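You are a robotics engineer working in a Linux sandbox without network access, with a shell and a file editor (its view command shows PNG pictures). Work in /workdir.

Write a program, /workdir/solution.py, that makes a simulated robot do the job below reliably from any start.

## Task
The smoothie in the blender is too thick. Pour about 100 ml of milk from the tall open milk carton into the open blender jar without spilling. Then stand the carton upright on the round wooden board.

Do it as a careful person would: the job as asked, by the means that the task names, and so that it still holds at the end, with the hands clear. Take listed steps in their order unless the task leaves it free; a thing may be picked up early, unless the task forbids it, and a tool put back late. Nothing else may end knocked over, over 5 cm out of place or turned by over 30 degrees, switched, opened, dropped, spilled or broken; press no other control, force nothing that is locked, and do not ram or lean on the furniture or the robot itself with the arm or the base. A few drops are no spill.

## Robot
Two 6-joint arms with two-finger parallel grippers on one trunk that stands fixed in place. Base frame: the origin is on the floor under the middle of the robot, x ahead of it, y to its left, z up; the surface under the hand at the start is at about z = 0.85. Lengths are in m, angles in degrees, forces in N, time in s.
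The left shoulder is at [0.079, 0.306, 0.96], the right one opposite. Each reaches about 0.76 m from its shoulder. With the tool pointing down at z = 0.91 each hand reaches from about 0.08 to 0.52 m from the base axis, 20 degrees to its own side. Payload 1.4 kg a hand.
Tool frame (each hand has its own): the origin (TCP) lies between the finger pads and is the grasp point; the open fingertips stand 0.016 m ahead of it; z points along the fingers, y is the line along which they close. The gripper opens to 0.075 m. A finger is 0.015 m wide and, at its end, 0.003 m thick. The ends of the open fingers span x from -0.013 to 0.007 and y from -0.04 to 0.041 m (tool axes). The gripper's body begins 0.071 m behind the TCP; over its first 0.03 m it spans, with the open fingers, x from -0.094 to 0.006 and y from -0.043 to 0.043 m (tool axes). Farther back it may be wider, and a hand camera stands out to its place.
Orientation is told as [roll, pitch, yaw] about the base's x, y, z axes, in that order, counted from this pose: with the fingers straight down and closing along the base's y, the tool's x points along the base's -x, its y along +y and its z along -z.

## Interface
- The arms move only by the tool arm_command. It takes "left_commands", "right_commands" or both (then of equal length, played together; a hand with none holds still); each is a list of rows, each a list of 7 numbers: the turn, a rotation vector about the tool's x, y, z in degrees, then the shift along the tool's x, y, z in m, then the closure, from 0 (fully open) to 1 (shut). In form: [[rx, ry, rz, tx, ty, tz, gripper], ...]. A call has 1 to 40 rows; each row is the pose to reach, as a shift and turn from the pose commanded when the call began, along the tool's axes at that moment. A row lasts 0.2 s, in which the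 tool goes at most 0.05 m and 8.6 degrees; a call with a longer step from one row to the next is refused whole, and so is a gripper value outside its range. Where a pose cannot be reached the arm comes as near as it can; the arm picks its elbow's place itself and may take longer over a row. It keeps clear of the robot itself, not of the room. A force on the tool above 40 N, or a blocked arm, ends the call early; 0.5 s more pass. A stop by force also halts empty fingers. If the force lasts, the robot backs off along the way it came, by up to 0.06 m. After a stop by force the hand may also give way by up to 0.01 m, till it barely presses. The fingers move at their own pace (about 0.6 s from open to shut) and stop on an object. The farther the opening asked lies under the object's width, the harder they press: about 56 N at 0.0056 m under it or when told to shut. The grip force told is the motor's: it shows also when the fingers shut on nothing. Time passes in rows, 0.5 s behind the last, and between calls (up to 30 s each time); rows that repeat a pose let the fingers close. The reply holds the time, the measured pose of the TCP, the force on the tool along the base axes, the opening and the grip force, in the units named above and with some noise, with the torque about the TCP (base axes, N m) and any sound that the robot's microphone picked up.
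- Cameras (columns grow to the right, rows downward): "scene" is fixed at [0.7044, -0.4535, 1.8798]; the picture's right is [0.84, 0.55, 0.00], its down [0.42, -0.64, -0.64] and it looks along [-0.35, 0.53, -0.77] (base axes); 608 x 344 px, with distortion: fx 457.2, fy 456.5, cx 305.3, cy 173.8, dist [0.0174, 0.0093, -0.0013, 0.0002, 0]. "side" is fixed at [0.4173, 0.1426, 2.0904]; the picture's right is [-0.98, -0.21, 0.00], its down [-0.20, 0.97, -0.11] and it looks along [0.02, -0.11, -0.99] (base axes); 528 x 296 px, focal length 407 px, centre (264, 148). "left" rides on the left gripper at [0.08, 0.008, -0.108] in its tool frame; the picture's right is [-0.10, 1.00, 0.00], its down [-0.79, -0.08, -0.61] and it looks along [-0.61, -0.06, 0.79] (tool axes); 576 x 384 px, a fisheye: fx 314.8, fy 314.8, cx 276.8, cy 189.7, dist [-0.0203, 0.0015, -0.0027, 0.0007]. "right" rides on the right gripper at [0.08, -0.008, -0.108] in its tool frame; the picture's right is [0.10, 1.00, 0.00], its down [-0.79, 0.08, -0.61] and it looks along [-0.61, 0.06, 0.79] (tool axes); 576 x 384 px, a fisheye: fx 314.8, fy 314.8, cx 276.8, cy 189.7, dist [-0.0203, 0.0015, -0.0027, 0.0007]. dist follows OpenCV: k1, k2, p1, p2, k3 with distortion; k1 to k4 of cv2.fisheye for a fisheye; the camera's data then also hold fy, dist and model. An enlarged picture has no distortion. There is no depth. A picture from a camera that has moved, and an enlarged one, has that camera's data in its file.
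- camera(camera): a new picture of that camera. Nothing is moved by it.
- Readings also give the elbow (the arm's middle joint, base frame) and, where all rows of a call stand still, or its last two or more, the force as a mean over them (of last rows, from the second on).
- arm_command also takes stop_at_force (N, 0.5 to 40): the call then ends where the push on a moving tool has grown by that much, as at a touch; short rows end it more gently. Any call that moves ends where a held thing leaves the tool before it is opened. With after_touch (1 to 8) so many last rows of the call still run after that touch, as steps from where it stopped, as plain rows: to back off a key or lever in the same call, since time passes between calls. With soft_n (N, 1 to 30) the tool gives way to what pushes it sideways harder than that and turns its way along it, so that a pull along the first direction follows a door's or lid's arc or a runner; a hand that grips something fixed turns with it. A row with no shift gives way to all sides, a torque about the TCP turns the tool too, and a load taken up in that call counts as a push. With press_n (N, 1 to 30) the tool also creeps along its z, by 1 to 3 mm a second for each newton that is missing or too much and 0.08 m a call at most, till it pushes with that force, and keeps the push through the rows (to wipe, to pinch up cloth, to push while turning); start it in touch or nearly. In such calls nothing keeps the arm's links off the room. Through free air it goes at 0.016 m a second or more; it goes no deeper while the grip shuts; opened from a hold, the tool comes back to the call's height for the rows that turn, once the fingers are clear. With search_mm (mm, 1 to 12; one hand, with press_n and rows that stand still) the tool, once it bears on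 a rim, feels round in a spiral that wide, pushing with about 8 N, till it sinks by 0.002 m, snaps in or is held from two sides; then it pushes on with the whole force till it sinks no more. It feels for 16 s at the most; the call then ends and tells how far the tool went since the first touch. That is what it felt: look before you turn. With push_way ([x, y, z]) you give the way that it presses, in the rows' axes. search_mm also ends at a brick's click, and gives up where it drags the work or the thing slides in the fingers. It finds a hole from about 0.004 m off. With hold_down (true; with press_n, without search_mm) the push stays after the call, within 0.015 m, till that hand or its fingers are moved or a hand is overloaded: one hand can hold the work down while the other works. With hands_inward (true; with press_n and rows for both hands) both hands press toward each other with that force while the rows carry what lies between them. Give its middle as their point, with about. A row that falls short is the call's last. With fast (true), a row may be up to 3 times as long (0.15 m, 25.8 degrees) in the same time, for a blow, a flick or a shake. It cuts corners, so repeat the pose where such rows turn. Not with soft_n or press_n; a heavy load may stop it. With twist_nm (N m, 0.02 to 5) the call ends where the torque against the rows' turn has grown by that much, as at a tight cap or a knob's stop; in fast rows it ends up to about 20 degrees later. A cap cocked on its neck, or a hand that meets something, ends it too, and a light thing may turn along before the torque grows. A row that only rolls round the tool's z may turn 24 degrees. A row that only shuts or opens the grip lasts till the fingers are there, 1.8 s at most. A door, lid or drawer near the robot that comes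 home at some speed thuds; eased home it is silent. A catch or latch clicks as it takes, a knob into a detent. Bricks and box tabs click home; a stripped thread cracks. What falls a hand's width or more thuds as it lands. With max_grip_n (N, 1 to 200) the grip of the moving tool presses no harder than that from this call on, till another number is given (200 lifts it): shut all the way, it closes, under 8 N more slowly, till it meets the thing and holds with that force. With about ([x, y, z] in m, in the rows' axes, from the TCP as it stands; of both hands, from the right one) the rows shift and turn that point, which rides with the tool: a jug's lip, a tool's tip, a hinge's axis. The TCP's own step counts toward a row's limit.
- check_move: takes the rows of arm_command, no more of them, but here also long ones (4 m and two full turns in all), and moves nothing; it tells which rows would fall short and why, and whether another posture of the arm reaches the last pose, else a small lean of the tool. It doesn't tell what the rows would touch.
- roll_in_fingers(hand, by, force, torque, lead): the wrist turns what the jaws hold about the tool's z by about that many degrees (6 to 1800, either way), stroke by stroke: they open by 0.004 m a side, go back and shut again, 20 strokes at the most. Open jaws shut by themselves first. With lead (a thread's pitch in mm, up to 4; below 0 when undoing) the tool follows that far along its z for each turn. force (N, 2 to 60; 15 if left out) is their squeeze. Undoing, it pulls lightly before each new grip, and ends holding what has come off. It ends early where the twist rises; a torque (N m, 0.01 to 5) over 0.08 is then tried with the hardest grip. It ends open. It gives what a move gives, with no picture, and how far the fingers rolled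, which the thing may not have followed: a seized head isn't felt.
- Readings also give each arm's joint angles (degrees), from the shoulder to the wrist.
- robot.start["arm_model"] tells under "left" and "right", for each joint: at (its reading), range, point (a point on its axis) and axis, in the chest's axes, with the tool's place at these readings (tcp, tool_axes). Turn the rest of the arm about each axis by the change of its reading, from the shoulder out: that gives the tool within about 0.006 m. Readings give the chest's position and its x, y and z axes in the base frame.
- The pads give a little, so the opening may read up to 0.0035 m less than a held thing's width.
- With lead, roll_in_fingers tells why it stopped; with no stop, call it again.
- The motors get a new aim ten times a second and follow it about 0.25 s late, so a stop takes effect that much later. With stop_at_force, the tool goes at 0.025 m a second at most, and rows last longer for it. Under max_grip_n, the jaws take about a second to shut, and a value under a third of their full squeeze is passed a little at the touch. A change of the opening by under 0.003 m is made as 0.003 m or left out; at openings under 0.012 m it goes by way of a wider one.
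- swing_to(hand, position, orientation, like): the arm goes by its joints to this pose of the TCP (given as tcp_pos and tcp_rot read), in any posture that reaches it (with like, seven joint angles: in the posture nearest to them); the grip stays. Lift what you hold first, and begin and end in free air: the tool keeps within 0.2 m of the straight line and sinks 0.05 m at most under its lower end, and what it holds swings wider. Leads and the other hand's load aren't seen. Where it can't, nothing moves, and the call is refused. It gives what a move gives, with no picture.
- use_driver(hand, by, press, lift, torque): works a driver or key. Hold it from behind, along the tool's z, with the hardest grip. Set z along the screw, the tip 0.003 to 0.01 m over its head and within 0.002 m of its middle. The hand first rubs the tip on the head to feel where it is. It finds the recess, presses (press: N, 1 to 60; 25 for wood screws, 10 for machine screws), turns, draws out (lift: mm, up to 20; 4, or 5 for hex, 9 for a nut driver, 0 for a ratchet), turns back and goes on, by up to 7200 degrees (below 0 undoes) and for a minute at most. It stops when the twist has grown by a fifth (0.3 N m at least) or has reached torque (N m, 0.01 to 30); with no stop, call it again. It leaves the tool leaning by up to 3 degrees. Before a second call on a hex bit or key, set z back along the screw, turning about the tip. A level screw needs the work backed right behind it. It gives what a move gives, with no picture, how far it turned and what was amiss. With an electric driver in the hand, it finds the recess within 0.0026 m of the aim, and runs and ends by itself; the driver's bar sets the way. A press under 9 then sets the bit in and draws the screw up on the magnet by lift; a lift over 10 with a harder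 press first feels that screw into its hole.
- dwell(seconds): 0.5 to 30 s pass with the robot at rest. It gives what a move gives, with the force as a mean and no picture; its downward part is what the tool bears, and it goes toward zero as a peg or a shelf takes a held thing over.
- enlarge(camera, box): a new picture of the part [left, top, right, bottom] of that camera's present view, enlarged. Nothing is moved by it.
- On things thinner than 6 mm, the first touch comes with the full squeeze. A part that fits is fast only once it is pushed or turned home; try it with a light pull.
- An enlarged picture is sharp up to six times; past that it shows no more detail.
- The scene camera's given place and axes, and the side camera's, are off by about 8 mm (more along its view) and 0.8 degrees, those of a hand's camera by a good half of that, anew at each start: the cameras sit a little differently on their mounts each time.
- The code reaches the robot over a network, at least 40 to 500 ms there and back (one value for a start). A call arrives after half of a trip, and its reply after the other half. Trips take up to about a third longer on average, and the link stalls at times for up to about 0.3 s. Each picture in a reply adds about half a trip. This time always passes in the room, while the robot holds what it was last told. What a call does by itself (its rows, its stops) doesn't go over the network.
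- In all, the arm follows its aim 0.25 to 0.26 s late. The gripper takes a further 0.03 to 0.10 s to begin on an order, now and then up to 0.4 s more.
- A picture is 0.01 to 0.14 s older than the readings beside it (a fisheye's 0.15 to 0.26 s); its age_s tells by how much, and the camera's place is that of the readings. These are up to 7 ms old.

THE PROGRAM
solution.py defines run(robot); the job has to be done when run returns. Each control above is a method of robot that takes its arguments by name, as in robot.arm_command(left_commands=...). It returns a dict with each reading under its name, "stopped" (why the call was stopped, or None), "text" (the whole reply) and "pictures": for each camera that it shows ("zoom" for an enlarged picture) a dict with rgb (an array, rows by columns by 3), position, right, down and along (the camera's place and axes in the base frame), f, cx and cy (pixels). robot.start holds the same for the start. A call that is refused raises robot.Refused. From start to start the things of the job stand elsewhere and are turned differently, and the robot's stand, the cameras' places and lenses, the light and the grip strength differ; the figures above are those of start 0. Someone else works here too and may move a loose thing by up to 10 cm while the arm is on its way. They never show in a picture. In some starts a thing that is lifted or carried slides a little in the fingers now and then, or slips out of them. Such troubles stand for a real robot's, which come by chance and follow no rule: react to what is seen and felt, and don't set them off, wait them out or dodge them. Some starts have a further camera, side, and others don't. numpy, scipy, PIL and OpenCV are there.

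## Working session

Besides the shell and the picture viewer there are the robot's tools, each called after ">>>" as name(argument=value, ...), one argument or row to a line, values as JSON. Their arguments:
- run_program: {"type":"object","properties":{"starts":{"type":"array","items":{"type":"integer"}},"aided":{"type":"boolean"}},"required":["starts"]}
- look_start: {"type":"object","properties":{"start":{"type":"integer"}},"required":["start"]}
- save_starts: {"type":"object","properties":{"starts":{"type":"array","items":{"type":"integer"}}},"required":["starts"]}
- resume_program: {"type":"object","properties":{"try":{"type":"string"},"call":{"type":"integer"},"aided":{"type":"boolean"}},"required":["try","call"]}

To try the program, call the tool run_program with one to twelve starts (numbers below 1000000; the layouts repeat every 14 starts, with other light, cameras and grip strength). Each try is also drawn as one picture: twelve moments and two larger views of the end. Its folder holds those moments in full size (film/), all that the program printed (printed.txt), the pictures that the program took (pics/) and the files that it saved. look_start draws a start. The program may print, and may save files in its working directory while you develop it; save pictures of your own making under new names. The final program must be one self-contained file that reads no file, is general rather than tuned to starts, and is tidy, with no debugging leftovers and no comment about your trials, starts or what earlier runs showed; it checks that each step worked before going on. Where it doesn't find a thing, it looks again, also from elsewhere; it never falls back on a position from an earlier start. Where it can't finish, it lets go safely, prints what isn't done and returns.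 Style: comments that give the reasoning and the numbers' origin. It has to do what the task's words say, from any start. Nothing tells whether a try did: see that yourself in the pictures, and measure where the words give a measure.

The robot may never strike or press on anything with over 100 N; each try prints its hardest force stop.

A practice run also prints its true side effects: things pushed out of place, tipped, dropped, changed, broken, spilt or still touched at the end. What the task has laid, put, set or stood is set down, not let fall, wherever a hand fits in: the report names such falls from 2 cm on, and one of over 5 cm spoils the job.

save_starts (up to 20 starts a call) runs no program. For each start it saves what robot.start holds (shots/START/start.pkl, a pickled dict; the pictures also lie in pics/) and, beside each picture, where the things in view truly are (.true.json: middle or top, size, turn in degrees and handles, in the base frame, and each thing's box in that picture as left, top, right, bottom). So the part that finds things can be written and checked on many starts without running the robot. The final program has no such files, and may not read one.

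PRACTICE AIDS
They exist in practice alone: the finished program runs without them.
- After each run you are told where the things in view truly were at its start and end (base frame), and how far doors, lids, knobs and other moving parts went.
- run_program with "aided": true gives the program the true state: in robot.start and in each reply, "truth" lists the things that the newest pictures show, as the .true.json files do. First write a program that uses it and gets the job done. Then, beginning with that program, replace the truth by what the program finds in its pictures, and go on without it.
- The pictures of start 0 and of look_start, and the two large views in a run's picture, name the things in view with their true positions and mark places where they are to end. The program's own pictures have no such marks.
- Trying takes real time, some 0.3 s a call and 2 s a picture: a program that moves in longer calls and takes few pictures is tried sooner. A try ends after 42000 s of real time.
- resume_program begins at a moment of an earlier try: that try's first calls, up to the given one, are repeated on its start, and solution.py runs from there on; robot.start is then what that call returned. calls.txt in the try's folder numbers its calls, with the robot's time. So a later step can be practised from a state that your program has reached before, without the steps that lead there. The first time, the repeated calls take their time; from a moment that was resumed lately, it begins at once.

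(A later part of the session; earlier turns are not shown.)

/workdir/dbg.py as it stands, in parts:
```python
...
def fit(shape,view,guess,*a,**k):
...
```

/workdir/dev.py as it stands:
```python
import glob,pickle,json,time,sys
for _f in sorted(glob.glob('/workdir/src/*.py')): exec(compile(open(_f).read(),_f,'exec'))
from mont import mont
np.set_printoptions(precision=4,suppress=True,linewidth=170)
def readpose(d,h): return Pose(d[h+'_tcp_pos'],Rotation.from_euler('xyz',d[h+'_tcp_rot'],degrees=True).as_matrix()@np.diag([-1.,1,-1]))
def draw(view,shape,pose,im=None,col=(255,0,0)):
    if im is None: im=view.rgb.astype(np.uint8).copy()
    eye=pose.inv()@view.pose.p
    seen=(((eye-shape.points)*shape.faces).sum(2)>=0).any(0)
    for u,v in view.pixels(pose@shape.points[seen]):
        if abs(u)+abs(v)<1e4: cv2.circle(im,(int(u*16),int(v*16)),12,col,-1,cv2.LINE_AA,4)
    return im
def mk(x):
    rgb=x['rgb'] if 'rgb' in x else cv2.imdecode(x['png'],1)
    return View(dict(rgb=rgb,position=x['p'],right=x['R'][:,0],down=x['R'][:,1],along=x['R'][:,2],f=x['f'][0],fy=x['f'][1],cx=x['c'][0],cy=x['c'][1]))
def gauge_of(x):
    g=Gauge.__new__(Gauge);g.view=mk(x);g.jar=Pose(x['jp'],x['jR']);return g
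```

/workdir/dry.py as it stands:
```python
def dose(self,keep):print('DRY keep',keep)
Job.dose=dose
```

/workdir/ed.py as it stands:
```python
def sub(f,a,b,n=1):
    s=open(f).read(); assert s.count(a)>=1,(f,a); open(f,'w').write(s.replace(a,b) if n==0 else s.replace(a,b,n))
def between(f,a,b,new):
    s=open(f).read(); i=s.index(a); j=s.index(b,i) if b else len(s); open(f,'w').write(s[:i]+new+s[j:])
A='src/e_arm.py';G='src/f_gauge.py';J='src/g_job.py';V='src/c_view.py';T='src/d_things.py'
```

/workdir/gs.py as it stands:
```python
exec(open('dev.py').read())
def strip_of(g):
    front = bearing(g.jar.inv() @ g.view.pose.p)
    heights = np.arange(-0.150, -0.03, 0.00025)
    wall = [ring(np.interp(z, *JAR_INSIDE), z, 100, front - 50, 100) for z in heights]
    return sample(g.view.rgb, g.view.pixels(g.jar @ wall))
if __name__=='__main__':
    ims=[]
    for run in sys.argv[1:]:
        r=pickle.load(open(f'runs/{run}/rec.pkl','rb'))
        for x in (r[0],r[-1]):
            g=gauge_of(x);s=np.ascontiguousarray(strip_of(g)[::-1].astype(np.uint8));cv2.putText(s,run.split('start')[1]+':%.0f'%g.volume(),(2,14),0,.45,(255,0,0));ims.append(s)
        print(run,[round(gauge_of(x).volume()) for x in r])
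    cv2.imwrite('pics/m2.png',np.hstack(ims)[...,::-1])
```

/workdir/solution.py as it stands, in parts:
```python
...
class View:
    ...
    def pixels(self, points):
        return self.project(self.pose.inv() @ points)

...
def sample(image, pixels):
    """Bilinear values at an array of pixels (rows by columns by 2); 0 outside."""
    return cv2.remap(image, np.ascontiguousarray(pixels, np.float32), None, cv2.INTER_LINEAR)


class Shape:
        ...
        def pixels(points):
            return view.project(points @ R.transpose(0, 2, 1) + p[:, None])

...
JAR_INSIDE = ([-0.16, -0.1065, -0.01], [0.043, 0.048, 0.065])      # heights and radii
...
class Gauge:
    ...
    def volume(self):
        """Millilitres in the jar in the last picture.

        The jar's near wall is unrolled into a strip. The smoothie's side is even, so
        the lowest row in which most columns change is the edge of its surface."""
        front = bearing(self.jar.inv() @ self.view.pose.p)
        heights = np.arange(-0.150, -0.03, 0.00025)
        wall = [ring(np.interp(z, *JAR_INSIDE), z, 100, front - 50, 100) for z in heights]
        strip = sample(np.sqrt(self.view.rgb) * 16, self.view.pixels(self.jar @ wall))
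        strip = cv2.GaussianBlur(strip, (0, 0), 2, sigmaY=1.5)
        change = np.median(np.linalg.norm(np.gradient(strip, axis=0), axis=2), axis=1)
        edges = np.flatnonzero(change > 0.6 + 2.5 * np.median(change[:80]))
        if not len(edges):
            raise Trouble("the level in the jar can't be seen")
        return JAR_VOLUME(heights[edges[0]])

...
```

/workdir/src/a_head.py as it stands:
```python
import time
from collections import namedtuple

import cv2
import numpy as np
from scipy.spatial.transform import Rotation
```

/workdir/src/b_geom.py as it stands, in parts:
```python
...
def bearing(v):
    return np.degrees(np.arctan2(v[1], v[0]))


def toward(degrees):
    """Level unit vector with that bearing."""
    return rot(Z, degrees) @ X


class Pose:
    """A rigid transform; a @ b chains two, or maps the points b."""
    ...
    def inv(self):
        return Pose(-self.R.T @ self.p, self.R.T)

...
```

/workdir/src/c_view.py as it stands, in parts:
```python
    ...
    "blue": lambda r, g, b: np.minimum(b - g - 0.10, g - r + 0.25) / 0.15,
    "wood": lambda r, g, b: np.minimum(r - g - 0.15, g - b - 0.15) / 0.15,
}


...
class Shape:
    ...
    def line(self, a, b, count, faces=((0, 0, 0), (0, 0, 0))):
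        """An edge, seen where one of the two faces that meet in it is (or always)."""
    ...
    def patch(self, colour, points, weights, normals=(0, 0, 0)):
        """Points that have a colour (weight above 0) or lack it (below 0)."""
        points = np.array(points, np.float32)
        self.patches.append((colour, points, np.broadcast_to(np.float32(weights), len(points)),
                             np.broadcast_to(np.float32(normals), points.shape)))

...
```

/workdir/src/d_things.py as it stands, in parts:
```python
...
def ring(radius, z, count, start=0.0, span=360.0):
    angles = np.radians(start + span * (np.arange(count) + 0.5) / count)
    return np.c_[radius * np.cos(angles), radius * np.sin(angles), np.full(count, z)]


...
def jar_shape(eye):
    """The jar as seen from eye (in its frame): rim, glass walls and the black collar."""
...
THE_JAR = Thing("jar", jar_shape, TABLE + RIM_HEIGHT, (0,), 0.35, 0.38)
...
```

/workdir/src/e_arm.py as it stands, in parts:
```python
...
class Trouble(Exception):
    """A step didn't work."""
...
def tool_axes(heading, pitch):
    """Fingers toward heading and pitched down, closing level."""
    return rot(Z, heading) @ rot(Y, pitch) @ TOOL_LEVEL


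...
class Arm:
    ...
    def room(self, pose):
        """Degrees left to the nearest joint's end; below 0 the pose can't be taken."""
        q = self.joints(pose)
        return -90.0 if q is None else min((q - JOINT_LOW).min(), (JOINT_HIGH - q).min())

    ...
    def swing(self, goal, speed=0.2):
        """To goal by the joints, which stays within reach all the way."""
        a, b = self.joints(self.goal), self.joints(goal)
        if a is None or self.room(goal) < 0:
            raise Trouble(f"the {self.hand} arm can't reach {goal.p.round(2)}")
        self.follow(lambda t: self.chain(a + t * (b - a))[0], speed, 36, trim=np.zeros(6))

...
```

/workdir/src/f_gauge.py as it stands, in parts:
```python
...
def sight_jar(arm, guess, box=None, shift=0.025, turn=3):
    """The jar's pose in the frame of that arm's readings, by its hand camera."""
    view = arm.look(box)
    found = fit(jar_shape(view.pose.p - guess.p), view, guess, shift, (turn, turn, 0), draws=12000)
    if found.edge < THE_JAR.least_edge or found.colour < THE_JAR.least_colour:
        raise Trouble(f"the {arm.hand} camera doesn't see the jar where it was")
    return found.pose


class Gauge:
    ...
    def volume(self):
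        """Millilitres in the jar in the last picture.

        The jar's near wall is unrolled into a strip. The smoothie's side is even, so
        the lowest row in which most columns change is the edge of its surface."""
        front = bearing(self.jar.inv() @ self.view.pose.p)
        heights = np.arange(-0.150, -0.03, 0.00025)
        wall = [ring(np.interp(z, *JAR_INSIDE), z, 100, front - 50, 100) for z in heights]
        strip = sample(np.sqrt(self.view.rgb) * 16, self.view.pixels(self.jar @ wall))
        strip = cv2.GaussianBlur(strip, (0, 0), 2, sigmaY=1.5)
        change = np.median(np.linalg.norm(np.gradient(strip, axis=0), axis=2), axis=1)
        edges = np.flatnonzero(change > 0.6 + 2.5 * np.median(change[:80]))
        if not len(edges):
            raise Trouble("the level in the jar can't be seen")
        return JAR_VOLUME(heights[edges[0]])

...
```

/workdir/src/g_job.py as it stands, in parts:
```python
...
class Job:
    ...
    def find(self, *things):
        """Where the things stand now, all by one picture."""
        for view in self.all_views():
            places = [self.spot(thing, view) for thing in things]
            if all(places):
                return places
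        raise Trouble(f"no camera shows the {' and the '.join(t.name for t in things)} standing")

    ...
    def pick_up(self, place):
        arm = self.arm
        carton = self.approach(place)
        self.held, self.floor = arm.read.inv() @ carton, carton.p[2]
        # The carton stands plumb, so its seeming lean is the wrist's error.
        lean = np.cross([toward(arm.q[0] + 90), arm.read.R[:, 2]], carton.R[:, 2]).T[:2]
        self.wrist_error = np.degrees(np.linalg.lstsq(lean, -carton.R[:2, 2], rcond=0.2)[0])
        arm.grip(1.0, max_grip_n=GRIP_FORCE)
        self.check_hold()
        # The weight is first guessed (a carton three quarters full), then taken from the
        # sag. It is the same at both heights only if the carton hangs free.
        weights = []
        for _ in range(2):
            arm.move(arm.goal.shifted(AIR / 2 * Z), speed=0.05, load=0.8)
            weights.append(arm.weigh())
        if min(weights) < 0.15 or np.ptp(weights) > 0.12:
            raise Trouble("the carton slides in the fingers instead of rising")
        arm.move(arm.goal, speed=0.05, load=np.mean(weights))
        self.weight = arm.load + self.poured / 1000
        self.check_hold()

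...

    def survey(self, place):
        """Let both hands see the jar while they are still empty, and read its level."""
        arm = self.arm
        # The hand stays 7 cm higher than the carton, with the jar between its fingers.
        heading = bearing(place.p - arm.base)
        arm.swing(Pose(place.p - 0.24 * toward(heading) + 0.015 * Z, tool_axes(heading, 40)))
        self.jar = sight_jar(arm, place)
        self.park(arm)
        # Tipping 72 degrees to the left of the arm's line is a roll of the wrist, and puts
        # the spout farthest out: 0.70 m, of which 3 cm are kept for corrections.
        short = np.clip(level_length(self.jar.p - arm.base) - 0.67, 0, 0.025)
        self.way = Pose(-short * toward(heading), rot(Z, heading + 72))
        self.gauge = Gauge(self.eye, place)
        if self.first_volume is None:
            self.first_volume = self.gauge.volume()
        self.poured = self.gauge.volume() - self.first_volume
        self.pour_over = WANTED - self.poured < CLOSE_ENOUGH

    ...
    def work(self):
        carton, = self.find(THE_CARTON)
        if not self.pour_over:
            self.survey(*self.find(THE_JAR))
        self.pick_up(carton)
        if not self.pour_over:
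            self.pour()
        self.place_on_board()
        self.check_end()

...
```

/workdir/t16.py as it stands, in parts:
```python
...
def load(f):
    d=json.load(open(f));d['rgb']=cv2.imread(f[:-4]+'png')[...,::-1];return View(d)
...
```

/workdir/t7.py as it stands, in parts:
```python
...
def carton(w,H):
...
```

View /workdir/pics/m.png

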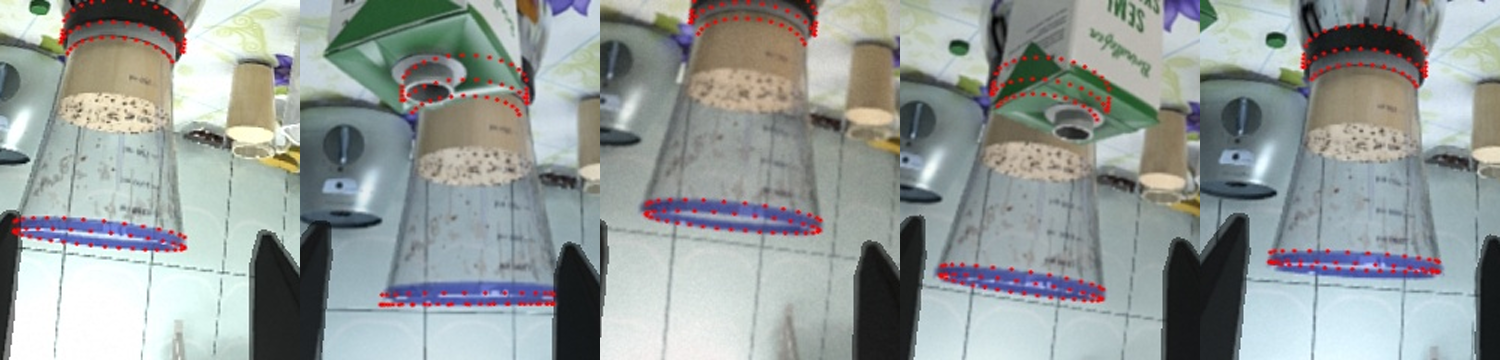

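```bash
cd /workdir && python3 - <<'E'
from ed import *
sub(V,'''g - b - 0.15) / 0.15,
''','''g - b - 0.15) / 0.15,
    "black": lambda r, g, b: (np.percentile(g, 75) - g - 0.5) / 0.3,
''')
between(G,"    found = fit(jar_shape(view.pose.p - guess.p)","        raise Trouble(f\"the {arm.hand} camera",'''    eye = view.pose.p - guess.p
    shape = jar_shape(eye)
    # The edges round the collar look alike; its colour tells which is which.
    bands = [ring(radius, z, 8, bearing(eye) - 60, 120)
             for radius, z in ((0.055, -0.188), (0.055, -0.176), (0.047, -0.163), (0.045, -0.15))]
    shape.patch("black", np.vstack(bands), [1] * 16 + [-1] * 16)
    found = fit(shape, view, guess, shift, (turn, turn, 0), draws=12000)
    if found.edge < THE_JAR.least_edge or found.colour < 2 * THE_JAR.least_colour:
''')
between(J,"    def survey(self, place):","        self.jar = sight_jar(arm, place)",'''    def survey(self, place, carton):
        """Let both hands see the jar while they are still empty, and read its level."""
        arm = self.arm
        heading = bearing(place.p - arm.base)
        # The hand stays 7 cm higher than the carton and looks past it, 9 cm from its middle.
        posts = [Pose(place.p - 0.27 * toward(way) + 0.015 * Z, tool_axes(way, 44))
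                 for way in heading + np.array([0, 8, -8, 16, -16, 24, -24])]
        arm.swing(max(posts, key=lambda post: (arm.room(post) > 5,
                                               min(abs((post.inv() @ carton.p)[1]), 0.09))))
''')
sub(J,"self.survey(*self.find(THE_JAR))","self.survey(*self.find(THE_JAR), carton)")
sub(J,"if min(weights) < 0.15 or np.ptp(weights) > 0.12:","if min(weights) < 0.15 or not -0.15 < weights[1] - weights[0] < 0.08:")
E
cat > t17.py <<'E'
exec(open('gs.py').read().split("if __name__")[0])
ims=[]
for run,i in [('013_start1',0),('013_start6',0),('013_start9',2),('013_start8',0),('008_start0',2),('008_start0',10),('008_start0',12),('008_start0',14),('008_start0',16),('008_start0',-1)]:
    r=pickle.load(open(f'runs/{run}/rec.pkl','rb'));g=gauge_of(r[i]);s0=strip_of(g)
    s=cv2.GaussianBlur(np.sqrt(s0)*16,(0,0),2,sigmaY=1.5)
    ch=np.median(np.linalg.norm(np.gradient(s,axis=0),axis=2),axis=1)
    ch2=np.linalg.norm(np.median(np.gradient(s,axis=0),axis=1),axis=1)
    im=np.hstack([s0,np.full((len(s0),50,3),255)]).astype(np.uint8)[100:330];im=cv2.resize(im,None,fx=1,fy=2)
    for c,col in((ch,(255,0,0)),(ch2,(0,0,255))):
        cv2.polylines(im,[np.c_[100+c[100:330]*25,np.arange(230)*2].astype(np.int32)],False,col)
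    t=int(100+25*(.6+2.5*np.median(ch[:80])));cv2.line(im,(t,0),(t,460),(0,160,0))
    ims.append(im[::-1])
cv2.imwrite('pics/m2.png',np.hstack(ims)[...,::-1]);print(len(r))
E
export OMP_NUM_THREADS=1; python3 t17.py
```

```text
25
```

View /workdir/pics/m2.png

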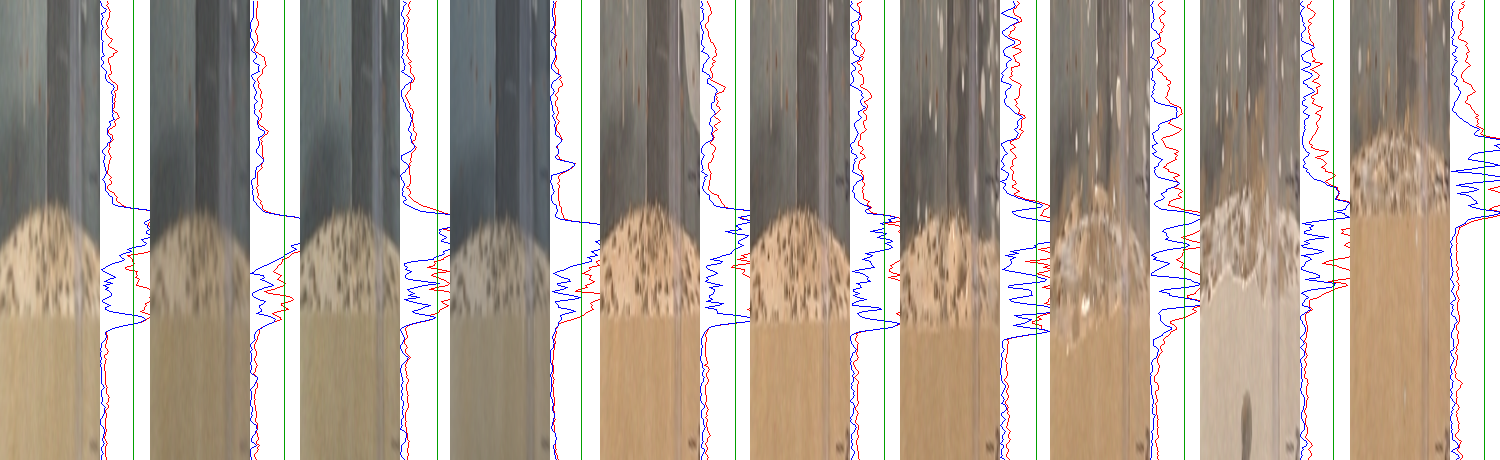

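```bash
cd /workdir && sed -i 's/change > 0.6 + 2.5 \* np.median/change > 0.2 + 1.6 * np.median/' src/f_gauge.py && cat > gm.py <<'E'
exec(open('gs.py').read().split("if __name__")[0])
for run in sys.argv[1:]:
    try:r=pickle.load(open(f'runs/{run}/rec.pkl','rb'));r[0]['jp']
    except Exception:continue
    lo=[];hi=[];vs=[]
    for x in r:
        g=gauge_of(x);s=cv2.GaussianBlur(np.sqrt(strip_of(g))*16,(0,0),2,sigmaY=1.5)
        ch=np.median(np.linalg.norm(np.gradient(s,axis=0),axis=2),axis=1);t=.2+1.6*np.median(ch[:80]);i=np.flatnonzero(ch>t)[0]
        lo.append(ch[:max(i-8,1)].max()/t);hi.append(np.median(ch[i+3:i+25])/t);vs.append(round(g.volume()))
    print(run,'floor %.2f surface %.2f'%(max(lo),min(hi)),*vs)
E
export OMP_NUM_THREADS=1; python3 gm.py $(ls runs | grep -E '^0(08|1[23])')
```

```text
008_start0 floor 1.00 surface 0.43 354 354 354 354 354 354 107 352 350 348 348 339 343 345 343 354 378 124 374 408 394 404 125 115 451
008_start4 floor 0.99 surface 4.91 350
008_start8 floor 0.71 surface 2.64 350
008_start9 floor 0.72 surface 2.41 354
012_start3 floor 0.26 surface 0.97 106 107 105 106
012_start4 floor 0.87 surface 0.56 117 119 120
012_start7 floor 0.94 surface 0.48 106 117 106 109 120
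012_start8 floor 0.82 surface 2.70 355 354 355 355
012_start9 floor 0.82 surface 2.22 354 354 354 354 355 352 354 354 354 355
013_start1 floor 0.97 surface 2.46 352 352 352 352 352
013_start10 floor 0.95 surface 0.51 120 124 352 352 120 352 352 352
013_start13 floor 0.75 surface 0.85 112 105 107 104
013_start2 floor 0.98 surface 0.40 265 350 121 132 350
013_start5 floor 0.99 surface 0.52 104 104 106 105 104 352 104 352 119
013_start6 floor 0.98 surface 1.81 354 352 354 354 354
013_start8 floor 0.75 surface 2.59 357 352 354 354 354 354 354
013_start9 floor 0.75 surface 2.26 352 357 355 355 350
```

```bash
cd /workdir && cat > t18.py <<'E'
exec(open('gs.py').read().split("if __name__")[0])
from scipy.ndimage import median_filter
im=np.full((500,1440,3),255,np.uint8)
for run in sys.argv[1:]:
    try:r=pickle.load(open(f'runs/{run}/rec.pkl','rb'));r[0]['jp']
    except Exception:continue
    for x in r[(run=='013_start2'):]:
        g=gauge_of(x);s=cv2.GaussianBlur(np.sqrt(strip_of(g))*16,(0,0),2,sigmaY=1.5)
        ch=median_filter(np.median(np.linalg.norm(np.gradient(s,axis=0),axis=2),axis=1),21)
        cv2.polylines(im,[np.c_[np.arange(len(ch))*3,499-ch*200].astype(np.int32)],False,(0,0,255) if run=='008_start0' else (90,90,90))
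for k in (.5,1,1.5):cv2.line(im,(0,499-int(k*200)),(1440,499-int(k*200)),(0,200,0))
cv2.imwrite('pics/m2.png',im)
E
export OMP_NUM_THREADS=1; python3 t18.py $(ls runs | grep -E '^0(08|1[23])')
```

```text
(no output)
```

View /workdir/pics/m2.png

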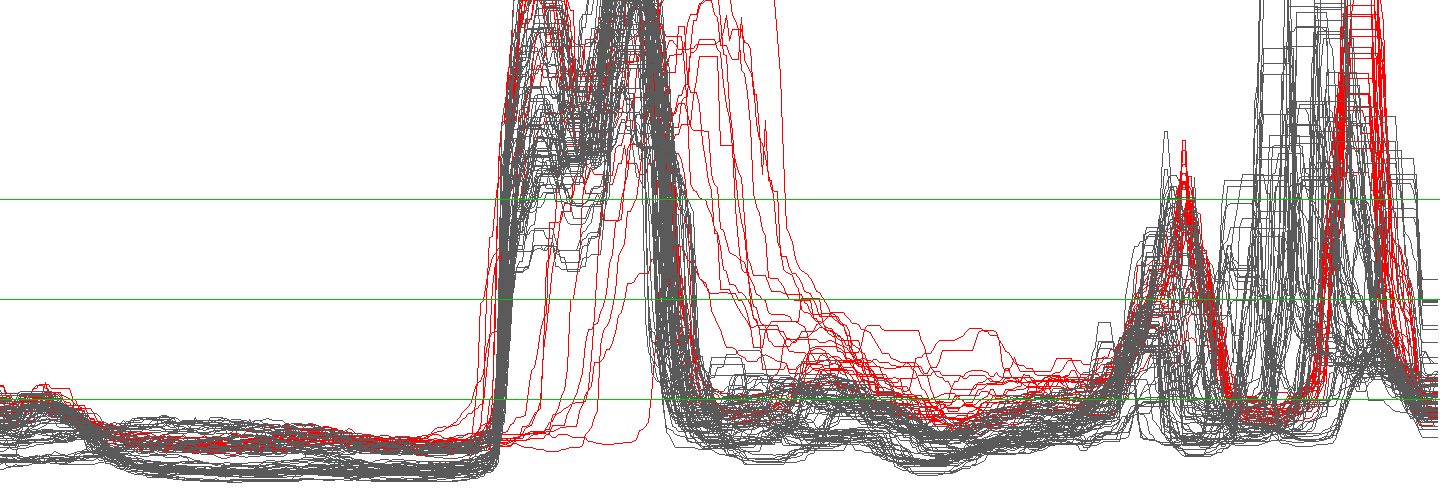

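```bash
cd /workdir && python3 - <<'E'
from ed import *
between(G,"        The jar's near wall is unrolled","        if not len(edges):",'''        The jar's near wall is unrolled into a strip, from above its shaded foot. The
        smoothie's side is even and its surface speckled, so the level is the lowest row
        from which on most columns keep changing."""
        front = bearing(self.jar.inv() @ self.view.pose.p)
        heights = np.arange(-0.14, -0.03, 0.00025)
        wall = [ring(np.interp(z, *JAR_INSIDE), z, 100, front - 50, 100) for z in heights]
        strip = sample(np.sqrt(self.view.rgb) * 16, self.view.pixels(self.jar @ wall))
        strip = cv2.GaussianBlur(strip, (0, 0), 2, sigmaY=1.5)
        change = np.median(np.linalg.norm(np.gradient(strip, axis=0), axis=2), axis=1)
        # The camera's grain gives 0.1 to 0.4, the surface over 1.1 even when blurred.
        grain = np.median(change[:60])
        edges = np.flatnonzero(median_filter(change, 21) > np.hypot(0.55, 1.8 * grain))
''')
sub('src/a_head.py',"from scipy.spatial","from scipy.ndimage import median_filter\nfrom scipy.spatial")
E
export OMP_NUM_THREADS=1; python3 gs.py 008_start0 $(ls runs | grep -E '^013'); cat src/*.py dbg.py dry.py > solution.py
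```

```text
008_start0 [354, 354, 354, 354, 354, 354, 352, 352, 350, 348, 348, 339, 343, 345, 343, 354, 378, 378, 374, 410, 394, 404, 414, 419, 451]
013_start1 [352, 352, 352, 352, 352]
013_start10 [352, 354, 352, 352, 352, 354, 352, 354]
013_start13 [354, 352, 352, 354]
013_start2 [265, 350, 350, 350, 350]
013_start5 [352, 352, 352, 352, 352, 352, 352, 352, 352]
013_start6 [354, 352, 354, 354, 354]
013_start8 [357, 355, 355, 355, 355, 355, 355]
013_start9 [352, 357, 355, 355, 350]
```

>>> run_program(
  starts=[21,24,25,26,28,31,36],
  aided=true,
)

```text
start 21: the program ran to its end; ended at 130 s after 88 calls; force stops 0; side effects: none; picture: runs/014_start21/film.png
truly, at the start (base frame, m): milk carton middle [0.396, -0.162, 0.966], turned 85.0 degrees; blender jar middle [0.637, 0.07, 1.068], turned -90.0 degrees; round wooden board middle [0.41, 0.25, 0.865], turned -90.0 degrees; blender cord middle [0.648, -0.482, 0.863]; tall glass middle [0.59, 0.48, 0.918], turned -90.0 degrees; plastic milk jug middle [0.611, 0.355, 0.925], turned 120.0 degrees; blender speed dial middle [0.567, 0.021, 0.89], turned to 0.0 degrees (shut 0.0, open 100.0); top drawer middle [0.508, 0.65, 0.728], slid to 0.0 (shut 0.0, open 0.475); spoon middle [0.62, 0.58, 0.859], turned 4.0 degrees; microwave door middle [0.801, -0.331, 0.984], turned to 0.0 degrees (shut 0.0, open 100.0); right cupboard door middle [0.309, -0.249, 0.481], turned to 0.0 degrees (shut 0.0, open 108.0); tall glass middle [0.71, 0.45, 0.918], turned -90.0 degrees; blender base middle [0.638, 0.069, 0.919], turned -90.0 degrees
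truly, at the end (base frame, m): milk carton middle [0.419, 0.245, 0.996], turned 149.0 degrees; blender jar middle [0.637, 0.07, 1.068], turned -90.0 degrees; round wooden board middle [0.41, 0.25, 0.865], turned -90.0 degrees
truly, parts that move: blender speed dial turns from 0 (shut) to 100 (open) degrees: 0 at the start, 0 to 0 on the way, 0 at the end; top drawer slides from 0 (shut) to 475 (open) mm: 0 at the start, 0 to 0 on the way, 0 at the end; microwave door turns from 0 (shut) to 100 (open) degrees: 0 at the start, 0 to 0 on the way, 0 at the end; right cupboard door turns from 0 (shut) to 108 (open) degrees: 0 at the start, 0 to 0 on the way, 0 at the end; pulse button slides from 0 (shut) to 3 (open) mm: -0 at the start, -0 to -0 on the way, -0 at the end; food processor dial turns from 0 (shut) to 60 (open) degrees: 0 at the start, 0 to 0 on the way, 0 at the end; microwave turntable turns from 0 (shut) to 90 (open) degrees: 0 at the start, 0 to 0 on the way, 0 at the end; food processor drive coupling turns from 0 (shut) to 360 (open) degrees: -0 at the start, -0 to -0 on the way, -0 at the end

start 24: the program ran to its end; ended at 144 s after 89 calls; force stops 0; side effects: none; picture: runs/014_start24/film.png
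truly, at the start (base frame, m): milk carton middle [0.496, -0.085, 0.966], turned 83.0 degrees; blender jar middle [0.637, -0.03, 1.068], turned -90.0 degrees; round wooden board middle [0.382, 0.195, 0.865], turned 92.0 degrees; tall glass middle [0.59, 0.38, 0.918], turned -90.0 degrees; top drawer middle [0.508, 0.55, 0.728], slid to 0.0 (shut 0.0, open 0.475); blender speed dial middle [0.567, -0.079, 0.89], turned to 0.0 degrees (shut 0.0, open 100.0); spoon middle [0.62, 0.48, 0.859], turned 4.0 degrees; plastic milk jug middle [0.611, 0.255, 0.925], turned 120.0 degrees; tall glass middle [0.71, 0.35, 0.918], turned -90.0 degrees; kitchen scale tare button middle [0.577, 0.681, 0.869], slid to -0.0 (shut 0.0, open 0.002); second drawer middle [0.508, 0.55, 0.596], slid to 0.0 (shut 0.0, open 0.475); blender base middle [0.638, -0.031, 0.919], turned -90.0 degrees; blender cord middle [0.648, -0.582, 0.863]; right cupboard door middle [0.309, -0.349, 0.481], turned to 0.0 degrees (shut 0.0, open 108.0); frozen banana chunk middle [0.785, 0.534, 0.865], turned -15.0 degrees; tall glass middle [0.78, 0.255, 0.918], turned -90.0 degrees
truly, at the end (base frame, m): milk carton middle [0.411, 0.185, 0.996], turned 142.0 degrees; blender jar middle [0.637, -0.03, 1.068], turned -90.0 degrees; round wooden board middle [0.382, 0.195, 0.865], turned 92.0 degrees; tall glass middle [0.59, 0.38, 0.918], turned -90.0 degrees
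truly, parts that move: top drawer slides from 0 (shut) to 475 (open) mm: 0 at the start, 0 to 0 on the way, 0 at the end; blender speed dial turns from 0 (shut) to 100 (open) degrees: 0 at the start, 0 to 0 on the way, 0 at the end; kitchen scale tare button slides from 0 (shut) to 2 (open) mm: -0 at the start, -0 to -0 on the way, -0 at the end; second drawer slides from 0 (shut) to 475 (open) mm: 0 at the start, 0 to 0 on the way, 0 at the end; right cupboard door turns from 0 (shut) to 108 (open) degrees: 0 at the start, 0 to 0 on the way, 0 at the end; microwave door turns from 0 (shut) to 100 (open) degrees: 0 at the start, 0 to 0 on the way, 0 at the end; food processor dial turns from 0 (shut) to 60 (open) degrees: 0 at the start, 0 to 0 on the way, 0 at the end; pulse button slides from 0 (shut) to 3 (open) mm: -0 at the start, -0 to -0 on the way, -0 at the end

start 25: the program ran to its end; ended at 117 s after 82 calls; force stops 0; side effects: none; picture: runs/014_start25/film.png
truly, at the start (base frame, m): milk carton middle [0.423, -0.085, 0.966], turned -175.0 degrees; blender jar middle [0.637, -0.03, 1.068], turned -90.0 degrees; round wooden board middle [0.37, 0.132, 0.865], turned -180.0 degrees; tall glass middle [0.59, 0.38, 0.918], turned -90.0 degrees; plastic milk jug middle [0.611, 0.255, 0.925], turned 120.0 degrees; blender speed dial middle [0.567, -0.079, 0.89], turned to 0.0 degrees (shut 0.0, open 100.0); spoon middle [0.62, 0.48, 0.859], turned 4.0 degrees; tall glass middle [0.71, 0.35, 0.918], turned -90.0 degrees; top drawer middle [0.508, 0.55, 0.728], slid to 0.0 (shut 0.0, open 0.475); blender base middle [0.638, -0.031, 0.919], turned -90.0 degrees; blender cord middle [0.648, -0.582, 0.863]; tall glass middle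 [0.78, 0.255, 0.918], turned -90.0 degrees; second drawer middle [0.508, 0.55, 0.596], slid to 0.0 (shut 0.0, open 0.475); right cupboard door middle [0.309, -0.349, 0.481], turned to 0.0 degrees (shut 0.0, open 108.0); kitchen scale tare button middle [0.577, 0.681, 0.869], slid to -0.0 (shut 0.0, open 0.002); microwave door middle [0.801, -0.431, 0.984], turned to 0.0 degrees (shut 0.0, open 100.0)
truly, at the end (base frame, m): milk carton middle [0.388, 0.158, 0.996], turned -126.0 degrees; blender jar middle [0.637, -0.03, 1.068], turned -90.0 degrees; round wooden board middle [0.37, 0.132, 0.865], turned -180.0 degrees; tall glass middle [0.59, 0.38, 0.918], turned -90.0 degrees
truly, parts that move: blender speed dial turns from 0 (shut) to 100 (open) degrees: 0 at the start, 0 to 0 on the way, 0 at the end; top drawer slides from 0 (shut) to 475 (open) mm: 0 at the start, 0 to 0 on the way, 0 at the end; second drawer slides from 0 (shut) to 475 (open) mm: 0 at the start, 0 to 0 on the way, 0 at the end; right cupboard door turns from 0 (shut) to 108 (open) degrees: 0 at the start, 0 to 0 on the way, 0 at the end; kitchen scale tare button slides from 0 (shut) to 2 (open) mm: -0 at the start, -0 to -0 on the way, -0 at the end; microwave door turns from 0 (shut) to 100 (open) degrees: 0 at the start, 0 to 0 on the way, 0 at the end; pulse button slides from 0 (shut) to 3 (open) mm: -0 at the start, -0 to -0 on the way, -0 at the end; food processor dial turns from 0 (shut) to 60 (open) degrees: 0 at the start, 0 to 0 on the way, 0 at the end

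start 26: the program ran to its end; ended at 151 s after 98 calls; force stops 0; side effects: none; picture: runs/014_start26/film.png
truly, at the start (base frame, m): milk carton middle [0.447, -0.128, 0.966], turned -54.0 degrees; blender jar middle [0.637, -0.03, 1.068], turned -90.0 degrees; round wooden board middle [0.41, 0.15, 0.865], turned -90.0 degrees; blender speed dial middle [0.567, -0.079, 0.89], turned to 0.0 degrees (shut 0.0, open 100.0); tall glass middle [0.59, 0.38, 0.918], turned -90.0 degrees; plastic milk jug middle [0.611, 0.255, 0.925], turned 120.0 degrees; top drawer middle [0.508, 0.55, 0.728], slid to 0.0 (shut 0.0, open 0.475); blender base middle [0.638, -0.031, 0.919], turned -90.0 degrees; blender cord middle [0.648, -0.582, 0.863]; spoon middle [0.62, 0.48, 0.859], turned 4.0 degrees; tall glass middle [0.71, 0.35, 0.918], turned -90.0 degrees; right cupboard door middle [0.309, -0.349, 0.481], turned to 0.0 degrees (shut 0.0, open 108.0); second drawer middle [0.508, 0.55, 0.596], slid to 0.0 (shut 0.0, open 0.475); microwave door middle [0.801, -0.431, 0.984], turned to 0.0 degrees (shut 0.0, open 100.0)
truly, at the end (base frame, m): milk carton middle [0.398, 0.135, 0.996], turned -37.0 degrees; blender jar middle [0.638, -0.031, 1.068], turned -90.0 degrees; round wooden board middle [0.41, 0.15, 0.865], turned -90.0 degrees; tall glass middle [0.59, 0.38, 0.918], turned -90.0 degrees
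truly, parts that move: blender speed dial turns from 0 (shut) to 100 (open) degrees: 0 at the start, 0 to 0 on the way, 0 at the end; top drawer slides from 0 (shut) to 475 (open) mm: 0 at the start, 0 to 0 on the way, 0 at the end; right cupboard door turns from 0 (shut) to 108 (open) degrees: 0 at the start, 0 to 0 on the way, 0 at the end; second drawer slides from 0 (shut) to 475 (open) mm: 0 at the start, 0 to 0 on the way, 0 at the end; microwave door turns from 0 (shut) to 100 (open) degrees: 0 at the start, 0 to 0 on the way, 0 at the end; pulse button slides from 0 (shut) to 3 (open) mm: -0 at the start, -0 to -0 on the way, -0 at the end; food processor dial turns from 0 (shut) to 60 (open) degrees: 0 at the start, 0 to 0 on the way, 0 at the end; food processor drive coupling turns from 0 (shut) to 360 (open) degrees: -0 at the start, -0 to -0 on the way, -0 at the end

start 28: the program ran to its end; ended at 150 s after 79 calls; force stops 0; side effects: none; picture: runs/014_start28/film.png
truly, at the start (base frame, m): milk carton middle [0.37, -0.18, 0.966], turned 84.0 degrees; blender jar middle [0.637, 0.07, 1.068], turned -90.0 degrees; round wooden board middle [0.376, 0.189, 0.865], turned -84.0 degrees; tall glass middle [0.59, 0.48, 0.918], turned -90.0 degrees; plastic milk jug middle [0.611, 0.355, 0.925], turned 120.0 degrees; blender cord middle [0.648, -0.482, 0.863]; tall glass middle [0.71, 0.45, 0.918], turned -90.0 degrees; blender speed dial middle [0.567, 0.021, 0.89], turned to 0.0 degrees (shut 0.0, open 100.0); tall glass middle [0.78, 0.355, 0.918], turned -90.0 degrees; microwave door middle [0.801, -0.331, 0.984], turned to 0.0 degrees (shut 0.0, open 100.0); kitchen scale tare button middle [0.577, 0.781, 0.869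], slid to -0.0 (shut 0.0, open 0.002); blender base middle [0.638, 0.069, 0.919], turned -90.0 degrees
truly, at the end (base frame, m): milk carton middle [0.361, 0.193, 0.996], turned 149.0 degrees; blender jar middle [0.638, 0.069, 1.068], turned -90.0 degrees; round wooden board middle [0.376, 0.189, 0.865], turned -84.0 degrees
truly, parts that move: blender speed dial turns from 0 (shut) to 100 (open) degrees: 0 at the start, 0 to 0 on the way, 0 at the end; microwave door turns from 0 (shut) to 100 (open) degrees: 0 at the start, 0 to 0 on the way, 0 at the end; kitchen scale tare button slides from 0 (shut) to 2 (open) mm: -0 at the start, -0 to -0 on the way, -0 at the end; microwave power dial turns from 0 (shut) to 180 (open) degrees: 180 at the start, 180 to 180 on the way, 180 at the end; microwave timer dial turns from 0 (shut) to 300 (open) degrees: 0 at the start, 0 to 0 on the way, 0 at the end; pulse button slides from 0 (shut) to 3 (open) mm: -0 at the start, -0 to -0 on the way, -0 at the end; food processor dial turns from 0 (shut) to 60 (open) degrees: 0 at the start, 0 to 0 on the way, 0 at the end; microwave turntable turns from 0 (shut) to 90 (open) degrees: 0 at the start, 0 to 0 on the way, 0 at the end

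start 31: the program ran to its end; ended at 126 s after 85 calls; force stops 0; side effects: none; picture: runs/014_start31/film.png
truly, at the start (base frame, m): milk carton middle [0.481, -0.245, 0.966], turned -123.0 degrees; blender jar middle [0.637, -0.03, 1.068], turned -90.0 degrees; round wooden board middle [0.377, 0.151, 0.865], turned 91.0 degrees; tall glass middle [0.59, 0.38, 0.918], turned -90.0 degrees; spoon middle [0.62, 0.48, 0.859], turned 4.0 degrees; plastic milk jug middle [0.611, 0.255, 0.925], turned 120.0 degrees; tall glass middle [0.71, 0.35, 0.918], turned -90.0 degrees; kitchen scale tare button middle [0.577, 0.681, 0.869], slid to -0.0 (shut 0.0, open 0.002); blender speed dial middle [0.567, -0.079, 0.89], turned to 0.0 degrees (shut 0.0, open 100.0); second drawer middle [0.508, 0.55, 0.596], slid to 0.0 (shut 0.0, open 0.475); right cupboard door middle [0.309, -0.349, 0.481], turned to 0.0 degrees (shut 0.0, open 108.0); blender base middle [0.638, -0.031, 0.919], turned -90.0 degrees; tall glass middle [0.78, 0.255, 0.918], turned -90.0 degrees; frozen banana chunk middle [0.804, 0.499, 0.868], turned -140.0 degrees; kitchen scale middle [0.66, 0.74, 0.859], turned -87.0 degrees; blender cord middle [0.648, -0.582, 0.863]
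truly, at the end (base frame, m): milk carton middle [0.347, 0.136, 0.996], turned -33.0 degrees; blender jar middle [0.638, -0.029, 1.068], turned -91.0 degrees; round wooden board middle [0.377, 0.151, 0.865], turned 91.0 degrees; tall glass middle [0.59, 0.38, 0.918], turned -90.0 degrees
truly, parts that move: kitchen scale tare button slides from 0 (shut) to 2 (open) mm: -0 at the start, -0 to -0 on the way, -0 at the end; blender speed dial turns from 0 (shut) to 100 (open) degrees: 0 at the start, 0 to 0 on the way, 0 at the end; second drawer slides from 0 (shut) to 475 (open) mm: 0 at the start, 0 to 0 on the way, 0 at the end; right cupboard door turns from 0 (shut) to 108 (open) degrees: 0 at the start, 0 to 0 on the way, 0 at the end; microwave door turns from 0 (shut) to 100 (open) degrees: 0 at the start, 0 to 0 on the way, 0 at the end; pulse button slides from 0 (shut) to 3 (open) mm: -0 at the start, -0 to -0 on the way, -0 at the end; food processor dial turns from 0 (shut) to 60 (open) degrees: 0 at the start, 0 to 0 on the way, 0 at the end

start 36: the program ran to its end; ended at 192 s after 109 calls; force stops 0; side effects: milk carton is still touched; picture: runs/014_start36/film.png
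truly, at the start (base frame, m): milk carton middle [0.424, -0.218, 0.966], turned -112.0 degrees; blender jar middle [0.687, -0.08, 1.068], turned -90.0 degrees; round wooden board middle [0.432, 0.184, 0.865], turned 178.0 degrees; blender speed dial middle [0.617, -0.129, 0.89], turned to 0.0 degrees (shut 0.0, open 100.0); blender base middle [0.688, -0.081, 0.919], turned -90.0 degrees; tall glass middle [0.64, 0.33, 0.918], turned -90.0 degrees; top drawer middle [0.558, 0.5, 0.728], slid to 0.0 (shut 0.0, open 0.475); plastic milk jug middle [0.661, 0.205, 0.925], turned 120.0 degrees; blender cord middle [0.698, -0.632, 0.863]; microwave door middle [0.851, -0.481, 0.984], turned to 0.0 degrees (shut 0.0, open 100.0); lid middle [0.87, -0.12, 0.855], turned -90.0 degrees; spoon middle [0.67, 0.43, 0.859], turned 4.0 degrees; second drawer middle [0.558, 0.5, 0.596], slid to 0.0 (shut 0.0, open 0.475); right cupboard door middle [0.359, -0.399, 0.481], turned to 0.0 degrees (shut 0.0, open 108.0)
truly, at the end (base frame, m): milk carton middle [0.457, -0.276, 1.007], turned -84.0 degrees; blender jar middle [0.688, -0.08, 1.068], turned -89.0 degrees; round wooden board middle [0.432, 0.184, 0.865], turned 178.0 degrees; blender speed dial middle [0.617, -0.129, 0.89], turned to 0.0 degrees (shut 0.0, open 100.0); plastic milk jug middle [0.661, 0.205, 0.925], turned 120.0 degrees; tall glass middle [0.64, 0.33, 0.918], turned -90.0 degrees; blender base middle [0.688, -0.08, 0.919], turned -90.0 degrees; tall glass middle [0.76, 0.3, 0.918], turned -90.0 degrees; tall glass middle [0.83, 0.205, 0.918], turned -90.0 degrees; spoon middle [0.67, 0.43, 0.859], turned 4.0 degrees; microwave door middle [0.851, -0.481, 0.984], turned to 0.0 degrees (shut 0.0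, open 100.0)
truly, parts that move: blender speed dial turns from 0 (shut) to 100 (open) degrees: 0 at the start, 0 to 0 on the way, 0 at the end; top drawer slides from 0 (shut) to 475 (open) mm: 0 at the start, 0 to 0 on the way, 0 at the end; microwave door turns from 0 (shut) to 100 (open) degrees: 0 at the start, 0 to 0 on the way, 0 at the end; second drawer slides from 0 (shut) to 475 (open) mm: 0 at the start, 0 to 0 on the way, 0 at the end; right cupboard door turns from 0 (shut) to 108 (open) degrees: 0 at the start, 0 to 0 on the way, 0 at the end; pulse button slides from 0 (shut) to 3 (open) mm: -0 at the start, -0 to -0 on the way, -0 at the end; food processor dial turns from 0 (shut) to 60 (open) degrees: 0 at the start, 0 to 0 on the way, 0 at the end
```

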